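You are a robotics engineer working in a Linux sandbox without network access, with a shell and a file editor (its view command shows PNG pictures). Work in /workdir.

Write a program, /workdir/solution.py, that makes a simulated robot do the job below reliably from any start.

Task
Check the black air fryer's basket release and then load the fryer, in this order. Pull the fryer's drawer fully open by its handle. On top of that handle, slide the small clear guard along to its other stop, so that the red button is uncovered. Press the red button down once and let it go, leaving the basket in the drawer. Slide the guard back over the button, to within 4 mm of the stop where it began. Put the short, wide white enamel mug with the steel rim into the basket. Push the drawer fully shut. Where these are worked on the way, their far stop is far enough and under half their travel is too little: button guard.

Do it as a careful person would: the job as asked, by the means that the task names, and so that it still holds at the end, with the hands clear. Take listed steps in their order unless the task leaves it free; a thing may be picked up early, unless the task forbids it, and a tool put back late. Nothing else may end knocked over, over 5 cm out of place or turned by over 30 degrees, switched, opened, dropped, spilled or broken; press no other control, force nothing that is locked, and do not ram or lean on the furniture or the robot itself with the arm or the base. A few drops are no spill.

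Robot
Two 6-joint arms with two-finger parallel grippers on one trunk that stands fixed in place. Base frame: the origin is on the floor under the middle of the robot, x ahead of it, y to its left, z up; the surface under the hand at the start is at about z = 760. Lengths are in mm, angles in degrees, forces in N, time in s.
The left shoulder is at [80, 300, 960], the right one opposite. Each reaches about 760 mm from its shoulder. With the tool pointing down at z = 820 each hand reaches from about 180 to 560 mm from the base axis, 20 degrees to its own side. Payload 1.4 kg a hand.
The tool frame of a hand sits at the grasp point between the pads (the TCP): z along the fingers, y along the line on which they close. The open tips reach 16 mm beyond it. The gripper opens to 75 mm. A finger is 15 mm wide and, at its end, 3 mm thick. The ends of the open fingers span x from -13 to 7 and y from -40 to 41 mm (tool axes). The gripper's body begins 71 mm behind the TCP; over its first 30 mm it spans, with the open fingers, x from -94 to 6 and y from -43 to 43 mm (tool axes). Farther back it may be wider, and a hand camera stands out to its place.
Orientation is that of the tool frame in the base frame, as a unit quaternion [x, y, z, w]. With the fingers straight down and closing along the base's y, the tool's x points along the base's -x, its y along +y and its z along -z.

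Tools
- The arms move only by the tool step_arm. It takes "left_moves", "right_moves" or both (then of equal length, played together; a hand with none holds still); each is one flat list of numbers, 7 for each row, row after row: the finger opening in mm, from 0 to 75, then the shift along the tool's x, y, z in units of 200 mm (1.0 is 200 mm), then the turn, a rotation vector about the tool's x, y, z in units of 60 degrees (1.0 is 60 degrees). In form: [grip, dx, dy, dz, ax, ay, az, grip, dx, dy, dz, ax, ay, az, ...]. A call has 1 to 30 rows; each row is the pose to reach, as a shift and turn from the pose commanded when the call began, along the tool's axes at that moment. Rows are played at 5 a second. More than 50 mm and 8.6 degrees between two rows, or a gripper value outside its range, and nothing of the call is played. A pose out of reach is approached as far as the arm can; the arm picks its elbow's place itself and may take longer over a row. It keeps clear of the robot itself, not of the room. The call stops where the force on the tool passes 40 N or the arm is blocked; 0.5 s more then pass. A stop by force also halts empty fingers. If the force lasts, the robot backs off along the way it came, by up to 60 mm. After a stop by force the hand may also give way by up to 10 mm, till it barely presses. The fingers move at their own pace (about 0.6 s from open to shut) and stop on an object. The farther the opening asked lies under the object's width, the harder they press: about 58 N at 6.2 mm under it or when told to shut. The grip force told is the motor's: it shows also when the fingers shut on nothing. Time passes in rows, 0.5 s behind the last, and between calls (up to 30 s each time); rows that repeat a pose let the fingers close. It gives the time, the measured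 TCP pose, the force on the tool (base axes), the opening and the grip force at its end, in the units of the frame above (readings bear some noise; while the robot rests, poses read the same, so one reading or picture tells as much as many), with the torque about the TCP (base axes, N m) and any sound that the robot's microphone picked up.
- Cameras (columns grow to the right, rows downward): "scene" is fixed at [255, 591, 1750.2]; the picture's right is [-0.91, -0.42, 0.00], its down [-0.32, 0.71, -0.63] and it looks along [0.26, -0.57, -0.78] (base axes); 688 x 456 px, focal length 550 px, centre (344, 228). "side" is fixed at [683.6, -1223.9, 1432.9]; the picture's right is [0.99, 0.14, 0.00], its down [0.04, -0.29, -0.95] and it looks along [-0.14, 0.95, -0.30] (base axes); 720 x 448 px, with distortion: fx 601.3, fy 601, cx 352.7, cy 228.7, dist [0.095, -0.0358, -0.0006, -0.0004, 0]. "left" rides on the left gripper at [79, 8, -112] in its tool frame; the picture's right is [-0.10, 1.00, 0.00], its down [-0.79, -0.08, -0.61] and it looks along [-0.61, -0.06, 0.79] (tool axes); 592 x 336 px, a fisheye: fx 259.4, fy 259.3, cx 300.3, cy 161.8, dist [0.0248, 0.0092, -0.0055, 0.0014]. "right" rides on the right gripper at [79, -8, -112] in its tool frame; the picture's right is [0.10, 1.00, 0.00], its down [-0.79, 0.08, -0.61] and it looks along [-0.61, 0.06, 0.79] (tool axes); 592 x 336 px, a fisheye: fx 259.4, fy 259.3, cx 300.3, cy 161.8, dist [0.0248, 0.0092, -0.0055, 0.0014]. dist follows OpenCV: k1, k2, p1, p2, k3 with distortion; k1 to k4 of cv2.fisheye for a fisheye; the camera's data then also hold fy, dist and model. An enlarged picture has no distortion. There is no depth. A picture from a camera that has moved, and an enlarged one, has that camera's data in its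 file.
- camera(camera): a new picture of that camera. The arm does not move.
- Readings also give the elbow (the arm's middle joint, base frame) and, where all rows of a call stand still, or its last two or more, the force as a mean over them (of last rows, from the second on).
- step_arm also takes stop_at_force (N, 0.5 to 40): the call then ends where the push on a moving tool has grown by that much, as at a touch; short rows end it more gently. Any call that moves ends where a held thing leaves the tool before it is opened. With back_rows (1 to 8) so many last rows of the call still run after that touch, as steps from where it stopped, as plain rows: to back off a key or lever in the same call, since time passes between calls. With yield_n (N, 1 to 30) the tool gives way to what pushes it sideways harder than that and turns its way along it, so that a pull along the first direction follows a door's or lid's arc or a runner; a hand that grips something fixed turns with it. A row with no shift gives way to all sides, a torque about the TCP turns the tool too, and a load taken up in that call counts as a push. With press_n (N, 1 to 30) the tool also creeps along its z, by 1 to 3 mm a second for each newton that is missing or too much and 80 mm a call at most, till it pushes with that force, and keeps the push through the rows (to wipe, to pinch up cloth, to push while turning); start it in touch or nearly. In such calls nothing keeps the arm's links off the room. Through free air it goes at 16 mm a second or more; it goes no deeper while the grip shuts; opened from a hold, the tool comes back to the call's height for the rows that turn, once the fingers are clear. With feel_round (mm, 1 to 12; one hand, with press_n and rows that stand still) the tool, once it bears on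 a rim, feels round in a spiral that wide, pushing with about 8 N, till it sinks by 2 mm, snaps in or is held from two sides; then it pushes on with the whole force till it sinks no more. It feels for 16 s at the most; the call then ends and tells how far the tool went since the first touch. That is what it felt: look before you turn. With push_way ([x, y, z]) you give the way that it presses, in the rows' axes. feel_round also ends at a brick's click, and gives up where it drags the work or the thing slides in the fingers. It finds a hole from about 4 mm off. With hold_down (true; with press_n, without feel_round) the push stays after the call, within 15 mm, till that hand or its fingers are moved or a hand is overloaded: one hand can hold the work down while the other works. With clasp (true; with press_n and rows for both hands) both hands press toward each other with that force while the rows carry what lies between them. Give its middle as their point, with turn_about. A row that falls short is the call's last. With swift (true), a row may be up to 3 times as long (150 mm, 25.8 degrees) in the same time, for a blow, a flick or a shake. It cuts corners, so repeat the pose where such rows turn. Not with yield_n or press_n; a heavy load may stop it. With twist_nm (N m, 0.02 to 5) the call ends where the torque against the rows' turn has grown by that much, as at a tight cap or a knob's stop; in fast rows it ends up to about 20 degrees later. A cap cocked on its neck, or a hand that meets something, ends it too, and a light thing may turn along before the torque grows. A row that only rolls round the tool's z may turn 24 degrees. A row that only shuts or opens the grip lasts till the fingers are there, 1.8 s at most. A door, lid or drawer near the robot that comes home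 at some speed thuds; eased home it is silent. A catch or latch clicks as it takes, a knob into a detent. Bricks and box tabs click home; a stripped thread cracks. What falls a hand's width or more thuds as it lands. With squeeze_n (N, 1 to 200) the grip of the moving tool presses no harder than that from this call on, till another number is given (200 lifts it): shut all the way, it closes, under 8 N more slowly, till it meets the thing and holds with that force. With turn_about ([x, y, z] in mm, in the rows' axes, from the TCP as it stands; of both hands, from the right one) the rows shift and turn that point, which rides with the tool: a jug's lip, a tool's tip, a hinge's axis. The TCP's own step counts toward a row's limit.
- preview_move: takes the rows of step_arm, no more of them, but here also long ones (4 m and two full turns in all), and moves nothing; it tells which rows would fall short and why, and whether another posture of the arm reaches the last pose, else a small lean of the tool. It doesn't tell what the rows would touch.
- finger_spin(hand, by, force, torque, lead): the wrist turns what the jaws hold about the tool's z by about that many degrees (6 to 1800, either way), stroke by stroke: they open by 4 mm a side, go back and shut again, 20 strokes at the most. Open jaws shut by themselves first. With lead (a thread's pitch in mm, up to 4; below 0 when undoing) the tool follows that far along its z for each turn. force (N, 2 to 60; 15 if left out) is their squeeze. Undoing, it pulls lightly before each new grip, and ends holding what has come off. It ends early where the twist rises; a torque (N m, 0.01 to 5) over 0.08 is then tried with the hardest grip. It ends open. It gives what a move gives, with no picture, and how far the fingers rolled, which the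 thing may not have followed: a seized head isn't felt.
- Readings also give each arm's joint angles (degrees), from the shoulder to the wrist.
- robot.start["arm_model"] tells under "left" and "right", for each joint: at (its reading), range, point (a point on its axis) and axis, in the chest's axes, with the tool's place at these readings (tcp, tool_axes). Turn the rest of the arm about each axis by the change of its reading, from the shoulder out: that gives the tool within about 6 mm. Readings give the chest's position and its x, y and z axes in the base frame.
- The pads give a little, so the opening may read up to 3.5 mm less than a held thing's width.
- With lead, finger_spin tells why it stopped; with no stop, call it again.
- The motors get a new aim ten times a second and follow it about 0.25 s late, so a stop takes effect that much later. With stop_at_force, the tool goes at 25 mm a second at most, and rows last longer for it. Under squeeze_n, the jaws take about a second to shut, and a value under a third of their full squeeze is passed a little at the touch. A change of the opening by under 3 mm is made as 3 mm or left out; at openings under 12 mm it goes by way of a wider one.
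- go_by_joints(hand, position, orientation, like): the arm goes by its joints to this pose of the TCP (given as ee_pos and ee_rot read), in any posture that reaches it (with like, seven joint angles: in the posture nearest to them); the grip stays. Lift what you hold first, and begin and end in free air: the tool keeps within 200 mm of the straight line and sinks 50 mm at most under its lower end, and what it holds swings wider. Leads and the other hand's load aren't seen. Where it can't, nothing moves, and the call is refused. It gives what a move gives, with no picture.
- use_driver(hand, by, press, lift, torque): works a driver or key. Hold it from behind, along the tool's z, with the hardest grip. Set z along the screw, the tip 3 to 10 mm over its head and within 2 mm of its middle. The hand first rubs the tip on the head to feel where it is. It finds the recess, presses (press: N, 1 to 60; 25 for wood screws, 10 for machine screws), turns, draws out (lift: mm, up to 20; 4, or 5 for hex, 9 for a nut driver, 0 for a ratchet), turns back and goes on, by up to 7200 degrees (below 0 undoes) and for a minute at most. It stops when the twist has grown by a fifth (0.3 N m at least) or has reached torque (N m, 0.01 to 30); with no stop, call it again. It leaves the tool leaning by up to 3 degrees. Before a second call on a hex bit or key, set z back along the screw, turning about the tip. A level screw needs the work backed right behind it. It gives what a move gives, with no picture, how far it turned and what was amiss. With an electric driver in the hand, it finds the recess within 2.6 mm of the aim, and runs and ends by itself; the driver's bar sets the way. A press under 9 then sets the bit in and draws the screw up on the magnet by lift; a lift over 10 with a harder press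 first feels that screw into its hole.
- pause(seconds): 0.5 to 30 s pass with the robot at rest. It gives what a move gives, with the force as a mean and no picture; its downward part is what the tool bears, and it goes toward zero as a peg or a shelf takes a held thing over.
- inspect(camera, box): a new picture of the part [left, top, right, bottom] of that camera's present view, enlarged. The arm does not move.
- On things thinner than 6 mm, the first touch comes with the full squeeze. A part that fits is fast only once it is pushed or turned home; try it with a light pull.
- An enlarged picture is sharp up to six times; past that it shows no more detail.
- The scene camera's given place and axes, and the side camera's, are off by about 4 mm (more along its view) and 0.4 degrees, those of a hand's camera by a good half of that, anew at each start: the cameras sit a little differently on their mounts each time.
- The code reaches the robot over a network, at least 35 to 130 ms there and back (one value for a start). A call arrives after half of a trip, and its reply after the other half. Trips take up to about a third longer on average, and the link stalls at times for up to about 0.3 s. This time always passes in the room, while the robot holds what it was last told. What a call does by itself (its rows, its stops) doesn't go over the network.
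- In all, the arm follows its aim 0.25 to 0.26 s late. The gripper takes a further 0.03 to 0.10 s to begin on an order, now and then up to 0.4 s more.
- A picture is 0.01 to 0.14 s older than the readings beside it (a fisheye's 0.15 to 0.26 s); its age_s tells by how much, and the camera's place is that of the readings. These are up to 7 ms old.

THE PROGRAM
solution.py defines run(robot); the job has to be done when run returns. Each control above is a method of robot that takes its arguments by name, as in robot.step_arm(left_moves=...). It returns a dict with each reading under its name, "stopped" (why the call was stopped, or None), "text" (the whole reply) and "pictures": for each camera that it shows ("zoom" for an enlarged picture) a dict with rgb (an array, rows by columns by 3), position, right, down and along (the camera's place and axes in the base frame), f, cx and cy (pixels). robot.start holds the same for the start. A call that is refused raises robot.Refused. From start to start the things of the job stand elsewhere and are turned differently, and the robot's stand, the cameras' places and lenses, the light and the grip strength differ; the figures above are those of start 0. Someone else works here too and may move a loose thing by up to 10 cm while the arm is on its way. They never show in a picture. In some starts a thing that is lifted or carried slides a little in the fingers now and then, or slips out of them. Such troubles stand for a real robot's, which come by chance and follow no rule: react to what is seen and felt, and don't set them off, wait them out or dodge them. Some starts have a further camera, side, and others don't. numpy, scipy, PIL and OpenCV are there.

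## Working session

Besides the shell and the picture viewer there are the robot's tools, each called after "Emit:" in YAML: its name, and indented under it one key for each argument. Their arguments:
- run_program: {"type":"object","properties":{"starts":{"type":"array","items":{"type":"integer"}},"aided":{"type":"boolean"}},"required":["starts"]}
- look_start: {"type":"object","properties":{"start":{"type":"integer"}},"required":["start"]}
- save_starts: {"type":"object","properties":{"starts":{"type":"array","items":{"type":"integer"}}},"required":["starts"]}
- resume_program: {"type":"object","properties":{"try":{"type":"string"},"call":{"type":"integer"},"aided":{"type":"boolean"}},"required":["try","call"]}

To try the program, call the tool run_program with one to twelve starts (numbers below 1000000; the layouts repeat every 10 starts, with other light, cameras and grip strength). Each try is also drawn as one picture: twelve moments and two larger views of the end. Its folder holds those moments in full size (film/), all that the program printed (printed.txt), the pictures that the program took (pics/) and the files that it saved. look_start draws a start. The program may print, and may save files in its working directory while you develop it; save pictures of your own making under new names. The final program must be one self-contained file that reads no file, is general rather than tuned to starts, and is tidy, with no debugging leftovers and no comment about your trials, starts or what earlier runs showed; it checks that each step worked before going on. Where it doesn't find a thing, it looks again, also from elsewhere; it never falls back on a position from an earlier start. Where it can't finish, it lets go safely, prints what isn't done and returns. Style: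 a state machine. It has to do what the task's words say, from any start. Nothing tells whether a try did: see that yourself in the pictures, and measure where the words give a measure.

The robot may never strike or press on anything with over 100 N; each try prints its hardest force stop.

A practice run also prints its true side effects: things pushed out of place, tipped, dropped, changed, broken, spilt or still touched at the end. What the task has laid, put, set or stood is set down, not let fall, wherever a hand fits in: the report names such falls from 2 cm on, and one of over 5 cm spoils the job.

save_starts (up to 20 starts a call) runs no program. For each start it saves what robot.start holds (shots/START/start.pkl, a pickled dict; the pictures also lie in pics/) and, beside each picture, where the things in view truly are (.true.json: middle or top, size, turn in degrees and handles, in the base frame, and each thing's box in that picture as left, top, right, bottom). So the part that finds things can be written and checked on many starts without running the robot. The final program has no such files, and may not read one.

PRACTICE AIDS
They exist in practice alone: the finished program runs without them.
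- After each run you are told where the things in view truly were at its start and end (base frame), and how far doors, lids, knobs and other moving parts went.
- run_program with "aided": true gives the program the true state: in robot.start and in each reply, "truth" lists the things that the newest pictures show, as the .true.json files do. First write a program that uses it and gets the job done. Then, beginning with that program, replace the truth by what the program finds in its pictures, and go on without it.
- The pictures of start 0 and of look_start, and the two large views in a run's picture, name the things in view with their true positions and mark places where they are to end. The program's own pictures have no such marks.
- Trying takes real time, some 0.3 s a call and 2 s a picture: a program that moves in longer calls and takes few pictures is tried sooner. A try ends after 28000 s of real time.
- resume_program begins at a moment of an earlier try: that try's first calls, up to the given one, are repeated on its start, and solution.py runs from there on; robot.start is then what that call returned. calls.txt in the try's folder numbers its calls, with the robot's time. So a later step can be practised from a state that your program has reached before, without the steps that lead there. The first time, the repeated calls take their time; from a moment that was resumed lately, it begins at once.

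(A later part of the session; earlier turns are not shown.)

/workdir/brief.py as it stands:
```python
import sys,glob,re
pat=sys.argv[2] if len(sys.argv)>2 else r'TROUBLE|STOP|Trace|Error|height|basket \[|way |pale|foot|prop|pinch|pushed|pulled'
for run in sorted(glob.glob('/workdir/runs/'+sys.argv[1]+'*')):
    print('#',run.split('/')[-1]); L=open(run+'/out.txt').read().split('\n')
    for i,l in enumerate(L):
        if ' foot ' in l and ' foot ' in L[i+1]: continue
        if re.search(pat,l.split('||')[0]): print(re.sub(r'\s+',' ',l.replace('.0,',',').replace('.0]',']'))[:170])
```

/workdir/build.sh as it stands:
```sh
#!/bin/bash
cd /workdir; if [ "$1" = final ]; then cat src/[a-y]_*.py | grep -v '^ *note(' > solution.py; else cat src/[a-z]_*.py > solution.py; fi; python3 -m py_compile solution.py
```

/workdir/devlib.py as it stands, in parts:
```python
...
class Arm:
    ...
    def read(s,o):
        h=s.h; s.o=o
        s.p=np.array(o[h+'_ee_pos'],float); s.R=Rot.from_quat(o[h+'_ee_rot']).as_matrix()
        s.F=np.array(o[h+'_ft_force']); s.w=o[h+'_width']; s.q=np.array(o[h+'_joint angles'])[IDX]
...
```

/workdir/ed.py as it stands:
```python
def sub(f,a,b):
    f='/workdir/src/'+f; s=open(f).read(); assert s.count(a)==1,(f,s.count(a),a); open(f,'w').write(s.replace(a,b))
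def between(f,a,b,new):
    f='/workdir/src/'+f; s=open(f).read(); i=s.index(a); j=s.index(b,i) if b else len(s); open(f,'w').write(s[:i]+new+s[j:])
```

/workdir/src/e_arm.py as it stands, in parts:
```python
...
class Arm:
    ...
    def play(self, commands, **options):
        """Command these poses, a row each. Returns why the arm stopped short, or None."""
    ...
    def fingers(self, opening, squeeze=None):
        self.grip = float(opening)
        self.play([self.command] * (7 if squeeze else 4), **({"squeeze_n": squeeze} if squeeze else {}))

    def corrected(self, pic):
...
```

View /workdir/v/a.png

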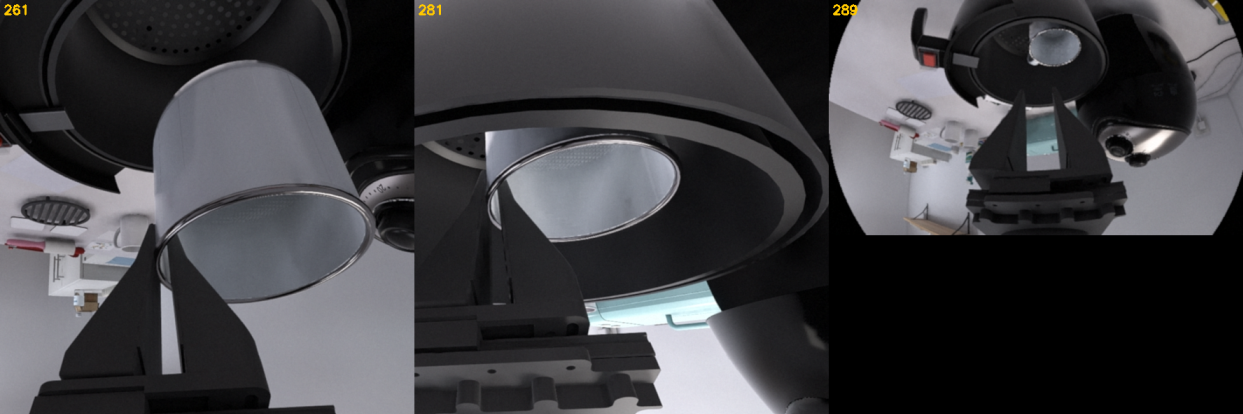

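```bash
cd /workdir && python3 - <<'E'
from ed import *
sub('e_arm.py','''        self.grip = float(opening)
        self.play([self.command] * (7 if squeeze else 4), **({"squeeze_n": squeeze} if squeeze else {}))
''','''        """Open or shut the fingers; a stop by force halts them, so the order is then given again."""
        self.grip = float(opening)
        for _ in range(2):
            if not self.play([self.command] * (7 if squeeze else 4), **({"squeeze_n": squeeze} if squeeze else {})):
                break
''')
E
cat src/b_handle.py src/c_find.py
```

```text
# ---------------------------------------------------------------- seeing the handle

BRIGHT, RED, DARK = range(3)


def edge(start, end, outward, count, radius=0.0, layer=BRIGHT):
    """Samples on a straight edge that is brighter, redder or darker on its inner side.

    A sample holds its place, its direction, the way outward, the radius by
    which the edge is rounded, and the layer in which it shows.
    """
    places = np.linspace(start, end, count)
    rest = np.r_[unit(np.subtract(end, start)), outward, radius, layer]
    return np.c_[places, np.tile(rest, (count, 1))]


def handle_edges():
    """The edges of the button, its frame and the chrome strip, in the fryer's axes."""
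    edges = [edge([-17.65, -13, -4.2], [-17.65, 13, -4.2], [-1, 0, -0.5], 12, 0.6),
             edge([-24.7, -11, -8.1], [-24.7, 11, -8.1], [1, 0, 1], 12)]
    for s in (-1, 1):
        edges += [edge([-11, 18 * s, -4.2], [2, 18 * s, -4.2], [0, s, 0], 8, 0.6),
                  edge([-25.7, 14.2 * s, -8.9], [-30.6, 14.2 * s, -14.9], [0, s, 0], 5),
                  edge([-31.6, 14.2 * s, -16.5], [-36.5, 14.2 * s, -26.6], [0, s, 0], 5)]
    return np.vstack(edges)


def button_edges():
    sides = [edge([-4, 9.5 * s, -2], [4, 9.5 * s, -2], [0, s, 0.3], 6, 2.0, RED) for s in (-1, 1)]
    return np.vstack(sides + [edge([5.6, -7, -2], [5.6, 7, -2], [1, 0, 1], 10, 2.0, RED)])


def grip_edges():
    """The outline of the handle's black grip as it shows from the fryer's left."""
    outer = [(-30.5, -19), (-35, -28), (-43.3, -50), (-49.3, -70), (-53.3, -92)]
    inner = [(-19.7, -32), (-28.3, -50), (-33.7, -70), (-37.8, -92)]
    edges = [edge([a[0], 16, a[1]], [b[0], 16, b[1]], [s, 0, 0], 6, layer=DARK)
             for s, line in ((-1, outer), (1, inner)) for a, b in zip(line, line[1:])]
    return np.vstack(edges + [edge([-51, 16, -95.5], [-41, 16, -95.5], [0, 0, -1], 8, layer=DARK),
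                              edge([-16, 19, -29], [-4, 19, -29], [0, 0, -1], 8, layer=DARK)])


def catch_edges():
    """The edges of the pale plate that holds the basket's rim."""
    sides = [edge([53, 10.5 * s, -11], [61, 10.5 * s, -11], [0, s, 0], 5) for s in (-1, 1)]
    return np.vstack(sides + [edge([63.3, -9, -11], [63.3, 9, -11], [1, 0, 1], 10)])


def edge_layers(pic):
    rgb = cv2.GaussianBlur(pic["rgb"].astype(np.float32), (0, 0), 0.8)
    light = rgb.mean(2)
    return light, 1.5 * np.clip(rgb[..., 0] - rgb[..., 1:].mean(2), 0, 65), -np.minimum(light, np.median(light))


def lay(pic, edges, pose):
    """Where the edge samples show in a picture, and their outward normals there."""
    places = pose.world(edges[:, :3])
    at = project(pic, places)
    along = project(pic, places + edges[:, 3:6] @ pose.R.T) - at
    outward = project(pic, places + edges[:, 6:9] @ pose.R.T) - at
    normals = along[:, ::-1] * [1, -1] / (np.linalg.norm(along, axis=1, keepdims=True) + 1e-9)
    normals *= np.sign((normals * outward).sum(1, keepdims=True))
    return at + normals * edges[:, 9:10] * scale_at(pic, pose.p), normals


def layered(layers, edges, pixels):
    """The value at each sample's pixels, in that sample's layer."""
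    values = np.zeros(pixels.shape[:-1])
    for index, layer in enumerate(layers):
        values[edges[:, 10] == index] = sample(layer, pixels[edges[:, 10] == index])
    return values


def search_edges(pic, edges, pose, slack):
    """The pose near the given one, up to slack mm across the view, at which most edges show, and their share."""
    scale = scale_at(pic, pose.p)
    stride = max(1.0, 0.09 * slack * scale)
    smooth = [cv2.GaussianBlur(layer, (0, 0), stride) for layer in edge_layers(pic)]
    steps = np.arange(-slack * scale, slack * scale + 0.1, stride)
    shifts = np.stack(np.meshgrid(steps, steps), -1).reshape(-1, 2)
    view = pose.p - pic["position"]
    best = -np.inf, pose
    for depth in np.arange(0.88, 1.13, 0.03):
        for roll in (-6, -3, 0, 3, 6):
            tried = Pose(pic["position"] + depth * view, turn(roll * unit(view)) @ pose.R)
            at, normals = lay(pic, edges, tried)
            pixels, across = at[:, None] + shifts, stride * normals[:, None]
            drop = layered(smooth, edges, pixels - across) - layered(smooth, edges, pixels + across)
            scores = np.tanh(drop / 20).sum(0) - 0.3 * abs(roll) - 20 * abs(depth - 1)
            if scores.max() > best[0]:
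                way = ray(pic, project(pic, tried.p) + shifts[scores.argmax()])
                best = scores.max(), Pose(pic["position"] + way * depth * np.linalg.norm(view), tried.R)
    return best[1], best[0] / len(edges)


def fit_edges(pic, edges, pose):
    """The pose close to the given one at which the edges fit the picture, and the share of them that does."""
    layers = edge_layers(pic)
    axes = pose.R
    for reach in (8, 5, 3):
        found, trust = steepest(lambda pixels: layered(layers, edges, pixels), *lay(pic, edges, pose), reach)

        def misses(x):
            at, normals = lay(pic, edges, pose.nudged(x))
            return ((at - found) * normals).sum(1)

        def cost(x):
            return np.r_[softened(trust * misses(x), reach / 3), turn_of(axes.T @ pose.nudged(x).R) / 3]

        x = least_squares(cost, np.zeros(6)).x
        share = np.mean(trust * (np.abs(misses(x)) < 1.5))
        pose = pose.nudged(x)
    return pose, share


def onto_button(pic, pose, within):
    """The pose moved across the view onto the red patch that looks most like the button."""
    scale = scale_at(pic, pose.p)
    middle = pose.world([0, 0, -2.5])
    expected = project(pic, middle)
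    spots = [(np.linalg.norm(at - expected) / scale + 8 * abs(np.log(area / (200 * scale ** 2))), at)
             for at, area in red_spots(pic) if 25 < area / scale ** 2 < 700]
    spots = [spot for spot in spots if np.linalg.norm(spot[1] - expected) < within * scale]
    if not spots:
        return None
    way = ray(pic, min(spots, key=lambda spot: spot[0])[1])
    return pose.moved(pic["position"] + way * np.linalg.norm(middle - pic["position"]) - middle)


GuardLook = namedtuple("GuardLook", "slid edge haze")


def guard_sight(pic, handle):
    """Where the guard's rear edge shows near its shut stop, how plainly, and the haze at its open one."""
    light = np.log(cv2.GaussianBlur(pic["rgb"][..., 1:].astype(np.float32).mean(2), (0, 0), 1.0) + 10)

    def along(us):
        places = np.stack(np.broadcast_arrays(us[:, None], np.linspace(-9, 9, 19), 3.5), -1)
        return sample(light, project(pic, handle.world(places)))

    slid = np.arange(-2.0, 4.6, 0.25)
    steps = np.median(along(10.25 - slid) - along(11.75 - slid), axis=1)
    return GuardLook(slid[steps.argmax()], steps.max(), np.median(along(np.array([-31.0, -30.0, -29.0]))))


def button_depth(pic, handle):
    """How far the button is down, from where its red ends on both sides of the fingers."""
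    red = redness(pic)
    depths = np.arange(-1.0, 6.1, 0.25)
    far = np.vstack([edge([5.6, 4 * s, -2], [5.6, 9 * s, -2], [1, 0, 1], 6, 2.0, RED) for s in (-1, 1)])
    scores = []
    for depth in depths:
        at, normals = lay(pic, far, handle.nudged([0, 0, -depth, 0, 0, 0]))
        scores.append(np.sum(sample(red, at - 3 * normals).clip(0, 50) - sample(red, at + 3 * normals).clip(0, 50)))
    return depths[np.argmax(scores)]


def fit_basket(pic, basket, balls):
    """The pose of the basket's rim, from the black gap round it that some balls partly hide, and the share seen."""
    scale = scale_at(pic, basket.p)
    gap = np.tanh(cv2.morphologyEx(np.log(grey(pic, 1.2) + 10), cv2.MORPH_BLACKHAT, disc(3.5 * scale)) / 0.3)
    for *place, radius in balls:
        cv2.circle(gap, project(pic, place).astype(int), int((radius + 4) * scale_at(pic, place)), 0, -1)
    coarse, fine = (cv2.GaussianBlur(gap, (0, 0), blur * scale) for blur in (1.5, 0.6))
    ring = BASKET_RADIUS * circle(np.arange(0, 360, 4.0))
    steps = np.arange(-30, 31, 2.5)
    shifts = np.stack(np.meshgrid(steps, steps, np.arange(-21, 13, 3.0)), -1).reshape(-1, 3)

    def share(image, places):
        at = project(pic, places)
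        return (sample(image, at) * inside(pic, at)).mean(-1)

    def cost(x):
        return x[3:] @ x[3:] / 1000 - share(fine, basket.nudged(np.r_[x, 0]).world(ring))

    fits = []
    for lean in product((-3.0, 0.0, 3.0), repeat=2):
        places = basket.world(ring @ turn([*lean, 0]).T + shifts[:, None])
        x = np.r_[shifts[share(coarse, places).argmax()], lean]
        simplex = np.vstack([x, x + 2 * np.eye(5)])
        fits.append(minimize(cost, x, method="Nelder-Mead", options={"initial_simplex": simplex, "xatol": 0.05}))
    best = min(fits, key=lambda fit: fit.fun)
    return basket.nudged(np.r_[best.x, 0]), -best.fun


def find_fingertip(pic, tip):
    """The pixel at the end of a dark finger near its expected place, or None."""
    scale = scale_at(pic, tip)
    half = int(9 * scale)
    left, top = np.maximum(project(pic, tip).astype(int) - half, 0)
    patch = grey(pic)[top:top + 2 * half, left:left + 2 * half]
    dark, pale = np.percentile(patch, [2, 70])
    _, parts, stats, _ = cv2.connectedComponentsWithStats((patch < (dark + pale) / 2).astype(np.uint8))
    if pale < 1.8 * dark or len(stats) < 2:
        return None
    rows, columns = np.nonzero(parts == 1 + stats[1:, cv2.CC_STAT_AREA].argmax())
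    end = rows < rows.min() + 1.5 * scale
    if rows.min() < 2 or np.ptp(columns[end]) > 6 * scale:
        return None
    return np.array([left + columns[end].mean() + 0.5, top + rows.min()])


# ---------------------------------------------------------------- finding the fryer

def body_points():
    """Points on the fryer's egg-shaped body, in its own axes."""
    profile = PchipInterpolator([-190, -170, -135, -85, -25, 25, 65, 90, 105],
                                [96, 122, 138, 142.7, 141.3, 130.4, 111.5, 79.6, 32.6])
    ring = circle(np.arange(0, 360, 8.0)) * [1, 0.94, 0]
    return np.vstack([[BODY_U, 0, w] + profile(w) * ring for w in np.linspace(-190, 105, 28)])


def find_fryer(pic):
    """The button's pose, from a red patch with the black body behind it, or None."""
    dark = -40 * np.log(grey(pic) + 15)
    body, normals = body_points(), circle(np.arange(0, 360, 5.0))[:, :2]

    def outline(x):
        pixels = project(pic, Pose([x[0], x[1], BUTTON_Z], turn([0, 0, x[2]])).world(body))
        return pixels[(pixels @ normals.T).argmax(0)]

    def score(x):
        at = outline(x)
        found, trust = steepest(lambda pixels: sample(dark, pixels), at, normals, 4)
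        return np.mean(trust * inside(pic, at) * np.exp(-((found - at) ** 2).sum(1) / 8))

    guesses = []
    for pixel, area in red_spots(pic):
        x, y, z = at_height(pic, pixel, BUTTON_Z - 1.5)
        if 250 < x < 900 and abs(y) < 600 and 25 < area / scale_at(pic, [x, y, z]) ** 2 < 800:
            guesses += [np.array([x, y, yaw]) for yaw in np.arange(-80, 81, 2.0)]
    if not guesses:
        return None
    guess = best = max(guesses, key=score)
    for reach in (5, 3):
        at = outline(best)
        found, trust = steepest(lambda pixels: sample(dark, pixels), at, normals, reach)
        trust *= inside(pic, at)
        best = least_squares(lambda x: np.r_[trust * ((outline(x) - found) * normals).sum(1), x[:2] - guess[:2]],
                             best, loss="soft_l1").x
    return Pose([best[0], best[1], BUTTON_Z], turn([0, 0, best[2]])) if score(best) > 0.22 else None


def find_drawer(pic, fryer):
    """How far the drawer is out, from a red patch on the button's track, or None."""
    for pixel, area in red_spots(pic):
        place = at_height(pic, pixel, BUTTON_Z - 1.5)
        u, v, _ = fryer.local(place)
        if -DRAWER_TRAVEL - 35 < u < 35 and abs(v) < 35 and 25 < area / scale_at(pic, place) ** 2 < 800:
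            return np.clip(-u, 0, DRAWER_TRAVEL)
    return None
```

```bash
cd /workdir && python3 brief.py 027 'guard Guard|guard \(|slid|press |prop|pinch|grip \[|pulled|pushed|crack|height' | cut -c1-130
```

```text
# 027_start110011
 32 height -3.67
 71 crack False 9.30 [ 6.7 5. -0.9]
 91 pulled True [-235.3 2. -1.3] 12.98 [16.9 13.7 -3.4]
101 guard (-0.25 1.55 3.55)
108 pinch 32.40 [-1.8 0.3 -0.7]
118 slid 11.67 32.40 [-25.9 0.5 -3.6]
125 guard (1.50 0.48 4.75)
132 grip [ 9.5 -10. -10.3] [-1.1 5.4 -2.5] 0.78
137 prop 17.80 [-43.2 5.5 -71.6] [-2. 1.7 3. ] [ 0. -0.2 -5.7]
148 guard (1.00 0.49 4.69)
159 press -0.25 [-0. 0.6 6.1] 3.31 [-0.4 -1.3 0.1]
161 press -0.25 [0.9 0.4 4.7] 4.91 [0.5 1.2 1.7]
163 press 0.00 [0.7 0.5 1.5] 4.51 [ 0. -0.1 1.9]
165 press 1.50 [0.8 0.5 0.1] 6.21 [2.3 1.8 4.5]
167 press 2.75 [ 0.9 0.6 -1.6] 7.51 [2.2 2. 4.9]
169 press 3.75 [ 0.6 0.1 -2.2] 10.21 [5.3 4.3 6.5]
171 press 4.25 [ 0.7 0.2 -2.2] 12.11 [2.1 1.3 5.9]
173 press 5.00 [ 0.6 0.5 -3.6] 14.01 [0.4 0.2 5.3]
184 guard (1.25 0.52 4.79)
190 pinch 32.20 [-24.5 1.2 -0.9]
199 slid 13.63 32.20 [-2. 0.2 -1.2]
205 guard (-0.25 1.57 3.53)
242 height 0.99
313 pushed True [-2.3 -1.5 1.8] 8.60 [-13.6 -10.9 1.4]
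# 027_start120023
 32 crack False 9.98 [4.6 5.2 0.4]
 53 pulled True [-236.2 0. -1.3] 14.54 [16. 12.3 -2.4]
 63 guard (-0.25 1.50 3.70)
 78 pinch 32.30 [-2.9 0.3 -2.3]
 87 slid 11.37 32.30 [-25.6 0.9 -2.3]
 93 guard (2.25 0.45 4.93)
100 grip [ 9.2 -0.2 -5.1] [-1.9 7.9 -3.9] 0.79
106 prop 17.90 [-43.5 6.8 -73. ] [-1.7 0.5 3. ] [ 2. 0.1 -3.1]
116 guard (2.25 0.47 4.90)
134 press -0.25 [ 0.3 -0.9 5.4] -0.76 [1.8 2. 1.3]
136 press -0.25 [ 0.3 -0.7 3.2] 0.04 [1.3 1.2 1.5]
138 press -0.25 [ 0.4 -0.7 1. ] 0.74 [-0.2 -0.1 1. ]
140 press 0.50 [ 0.3 -0.8 -0.3] 2.14 [1.4 2. 4.6]
142 press 2.75 [ 0.4 -0.8 -2.3] 3.34 [2. 3.5 3.3]
144 press 4.25 [ 0.3 -0.5 -3.8] 4.64 [2.1 2.5 5. ]
146 press 4.50 [ 0.3 -0.6 -4. ] 7.44 [2.3 1.1 5.1]
148 press 5.00 [ 0.3 -0.7 -4.7] 9.34 [1.5 2.5 5.5]
155 guard (2.25 0.48 4.83)
161 pinch 32.10 [-24.8 -0.8 -1.4]
170 slid 11.97 32.10 [-2.2 -0.8 -1.7]
182 guard (-0.25 1.51 3.76)
215 height -2.29
282 pushed True [-3.2 1.6 1.6] 8.58 [-11.2 -7.5 2.1]
# 027_start130035
 31 height -3.34
 69 crack False 8.16 [8.2 4.9 0.1]
 89 pulled True [-236.1 3.2 -0.7] 12.64 [20.7 16.4 -5.9]
 99 guard (-0.25 1.57 3.45)
112 pinch 32.20 [-1.2 -0.2 -1.1]
120 slid 10.41 32.20 [-23.7 -0. -0.6]
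127 guard (2.00 0.53 4.90)
134 grip [ 2.2 -3.5 -8.8] [0. 0. 0.] 0.70
139 prop 18.20 [-43.6 6.1 -74.3] [-0.9 2.1 1.2] [ 1.1 -0.5 -0.7]
150 guard (2.00 0.52 4.82)
158 press 0.00 [1. 1.5 2.7] 3.43 [-0.3 0.4 3. ]
160 press -0.25 [1.6 1.6 1. ] 5.03 [0.4 0.4 2.2]
162 press 1.25 [ 1.5 1.6 -0.1] 6.13 [3.3 2.4 3.7]
164 press 3.25 [ 1. 1.6 -1.9] 7.43 [1.1 2. 5.2]
166 press 4.50 [ 1.4 1.6 -3.4] 8.83 [0.9 0.2 5.2]
168 press 5.00 [ 1.2 1.4 -3.9] 10.83 [0.8 1.7 8. ]
174 guard (1.75 0.53 4.89)
182 pinch 32.20 [-24.5 -0.2 -1.7]
190 slid 10.75 32.20 [-2.1 -1.1 -2.1]
197 guard (-0.25 1.58 3.43)
235 height 0.44
299 pushed True [ 0.4 -2.8 1.3] 8.00 [-14.5 -10.7 2.2]
# 027_start140047
 31 height -3.20
 71 crack False 9.41 [8.7 5.8 0.2]
 92 pulled True [-236.4 -2.7 -2.6] 15.38 [21.1 14.6 -8.2]
101 guard (-0.25 1.48 3.59)
118 pinch 32.10 [-2.4 -0.1 -1.8]
126 slid 11.15 32.10 [-24.8 0.3 -1.9]
134 guard (1.50 0.47 4.90)
141 grip [ 5.3 0.8 -0.7] [-1.1 5.3 -2.5] 0.83
147 prop 17.90 [-42.6 6.4 -74.1] [-1.2 0.8 3. ] [-0.4 -0.4 -3.2]
158 guard (2.00 0.49 4.93)
175 press -0.25 [0.6 0.2 3.1] 0.59 [2.6 3.2 2.2]
177 press -0.25 [0.8 0.3 0.8] 1.59 [3.5 3. 1.3]
179 press 1.25 [ 0.8 0.3 -0.6] 2.89 [4.1 3.8 3.8]
181 press 3.00 [ 0.7 0.2 -2.6] 3.89 [4. 2.2 4.5]
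183 press 3.00 [ 0.9 0.3 -2.7] 6.69 [2.1 2. 4.4]
185 press 3.25 [ 0.9 0.2 -3.2] 8.79 [2.9 2.7 5. ]
187 press 4.75 [ 0.7 0.5 -4.3] 10.59 [0.8 3. 5.9]
194 guard (1.50 0.51 4.88)
203 pinch 32.10 [-24.6 -1.3 -1.1]
212 slid 11.62 32.10 [-2.6 -1.6 -1. ]
220 guard (-0.25 1.49 3.66)
251 height -2.67
317 pushed True [0.3 1.9 2.6] 7.62 [-14. -9.2 1.2]
# 027_start150059
 34 crack False 9.52 [13.2 11.4 -0.6]
 54 pulled True [-236. 2.9 -2. ] 13.47 [16.4 14.2 -2.4]
 64 guard (0.00 1.43 3.76)
 82 pinch 32.20 [-3.1 -0.3 -1. ]
 91 slid 10.46 32.30 [-25.5 0.8 -1.4]
 98 guard (1.25 0.44 4.85)
105 grip [2.7 8. 0.5] [-0.5 2.7 -1.3] 0.79
110 prop 18.60 [-43.9 6.4 -76.7] [-0.1 1.2 0.5] [ 1.6 -0.4 -0.7]
121 guard (2.00 0.45 4.84)
139 press -0.25 [ 0.3 -1. 3.6] 0.48 [5.9 6.2 3.5]
141 press -0.25 [ 0.2 -1. 1.2] 1.78 [4. 4.2 1.9]
143 press 2.00 [-0.1 -0.8 -1.3] 2.28 [4.8 4.4 3.6]
145 press 2.75 [-0.1 -1.1 -1.4] 4.58 [4.6 3. 5.2]
147 press 3.50 [-0.4 -0.8 -2.3] 6.68 [3.8 3.5 4.7]
149 press 4.50 [ 0.2 -1. -3.8] 8.08 [3.4 3.7 6. ]
151 press 4.00 [ 0.2 -1. -3.4] 11.18 [1.9 2.5 6.3]
153 press 4.75 [ 0.2 -1. -4. ] 13.28 [1.6 1.5 6. ]
159 guard (1.25 0.49 4.87)
172 pinch 32.30 [-23.7 -1. 1.8]
181 slid 14.16 32.20 [-1.1 -2. 2.7]
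187 guard (-0.25 1.52 3.65)
218 height -2.04
283 pushed True [ 0.3 -2.1 2.1] 8.59 [-17.5 -14.8 1.7]
# 027_start160060
 34 crack False 9.39 [9.4 5.1 0.1]
 54 pulled True [-235.3 -0.9 -0.6] 14.24 [22.3 13.2 -5.4]
 64 guard (-0.25 1.47 3.60)
 72 pinch 32.10 [-1.1 -0.5 -1.2]
 81 slid 10.83 32.10 [-24.8 -0.6 -2.8]
 87 guard (1.75 0.48 4.93)
 94 grip [-2.6 -2. -3.3] [0. 0. 0.] 0.80
 99 prop 18.40 [-44.5 5.8 -76.1] [0.8 0.4 1.6] [ 1.2 0.2 -2.1]
109 guard (1.25 0.46 4.89)
125 press -0.25 [-1. 0.7 0.8] -0.38 [3.9 1.6 1.6]
127 press 1.00 [-0.6 0.6 0.1] 1.62 [1.9 1.8 1.8]
129 press 2.50 [-0.6 0.7 -1.9] 2.62 [3.7 1.5 5.2]
131 press 4.00 [-0.8 0.3 -3.5] 3.92 [3.6 2.2 5.3]
133 press 4.75 [-0.8 0.4 -4.1] 5.62 [3.6 1.9 5.9]
146 guard (1.50 0.49 4.96)
155 pinch 32.30 [-24.7 0.1 -1.4]
164 slid 14.00 32.50 [-2.2 0.9 -1.7]
170 guard (0.00 1.51 3.59)
203 height -1.21
271 pushed True [-0.2 0.6 1. ] 8.61 [-12.5 -8.8 2.9]
```

```bash
cd /workdir && ./build.sh final && cp solution.py v/final_b.py && wc -l solution.py && grep -nE 'note\(|truth|open\(|pickle|traceback|start[0-9]|trial' solution.py; awk 'length>120' solution.py; python3 - <<'E'
import ast,re
s=open('/workdir/solution.py').read(); t=ast.parse(s)
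names=[n.name for n in ast.walk(t) if isinstance(n,(ast.FunctionDef,ast.ClassDef))]
names+=[x.id for n in t.body if isinstance(n,ast.Assign) for tt in n.targets for x in ast.walk(tt) if isinstance(x,ast.Name)]
names+=[a.asname or a.name for n in t.body if isinstance(n,(ast.Import,ast.ImportFrom)) for a in n.names]
print('unused:',[n for n in names if len(re.findall(r'\b'+n+r'\b',s))<2])
E
grep -n '#' solution.py | cut -c1-150
```

```text
1639 solution.py
1214:    def guard_is_open(self, look):
1457:        if self.guard_is_open(look):
1486:        if not self.guard_is_open(self.look_at_guard()):
unused: ['run', '__matmul__']
21:FINGERTIP = np.array([5.0, 0.0, 16.0])  # in the tool's axes
22:STAND_X, STAND_Z = 163.0, 865.0  # the front and the top of the robot's own stand
24:# The fryer.
35:# The mug.
46:# ---------------------------------------------------------------- geometry
105:# ---------------------------------------------------------------- pictures
200:# ---------------------------------------------------------------- seeing the handle
402:# ---------------------------------------------------------------- finding the fryer
453:# ---------------------------------------------------------------- finding the mug
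555:        edge_on = unit(rim.local(pic["position"]))[2] < 0.2  # such a ring would fit any line
595:PLAIN_RIM = 0.68  # the share of steel that the mug's rim shows in a clear view
654:# ---------------------------------------------------------------- the arms
657:SAG = 10.0  # about how far a hand hangs below its reading
658:MOST_LEAD = 27.0  # how far a command may get ahead of a hand that does not follow
681:        self.low[2] = 27.0  # the controller does not stretch the elbow any farther
745:        self.trail = []  # the poses commanded of late
778:        self.droop = 0.0  # how far the reading has lately stayed below the command
923:# ---------------------------------------------------------------- planning
925:# Poses of the hands in the handle's axes.
932:LIFTS = np.arange(40, 251, 30)  # heights above the table on the way up over the handle
1122:# ---------------------------------------------------------------- the job
1127:TRIES = 5  # how often a state is entered before the job is given up
1129:ASIDE = 70.0  # how far the drawer stays out while it makes room for the hand
1141:        self.fryer = None  # the button's pose while the drawer is shut
1142:        self.drawn = 0.0  # how far the drawer is out
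1144:        self.mug = None  # the rim's pose where the mug last stood, x towards its handle
1145:        self.votes = None  # the scores for the way that handle points
1146:        self.grasp = None  # where the left hand is to take it
1147:        self.carrier = None  # the arm that has lifted the mug
1148:        self.held = None  # the mug's pose in that hand
1162:    # ------------------------------------------------------------ looking
1252:    # ------------------------------------------------------------ motions
1363:    # ------------------------------------------------------------ states
1443:            if not stuck and right.lead(way) < 14 + 2 * attempt:  # a harder pull is dragging the whole fryer
```

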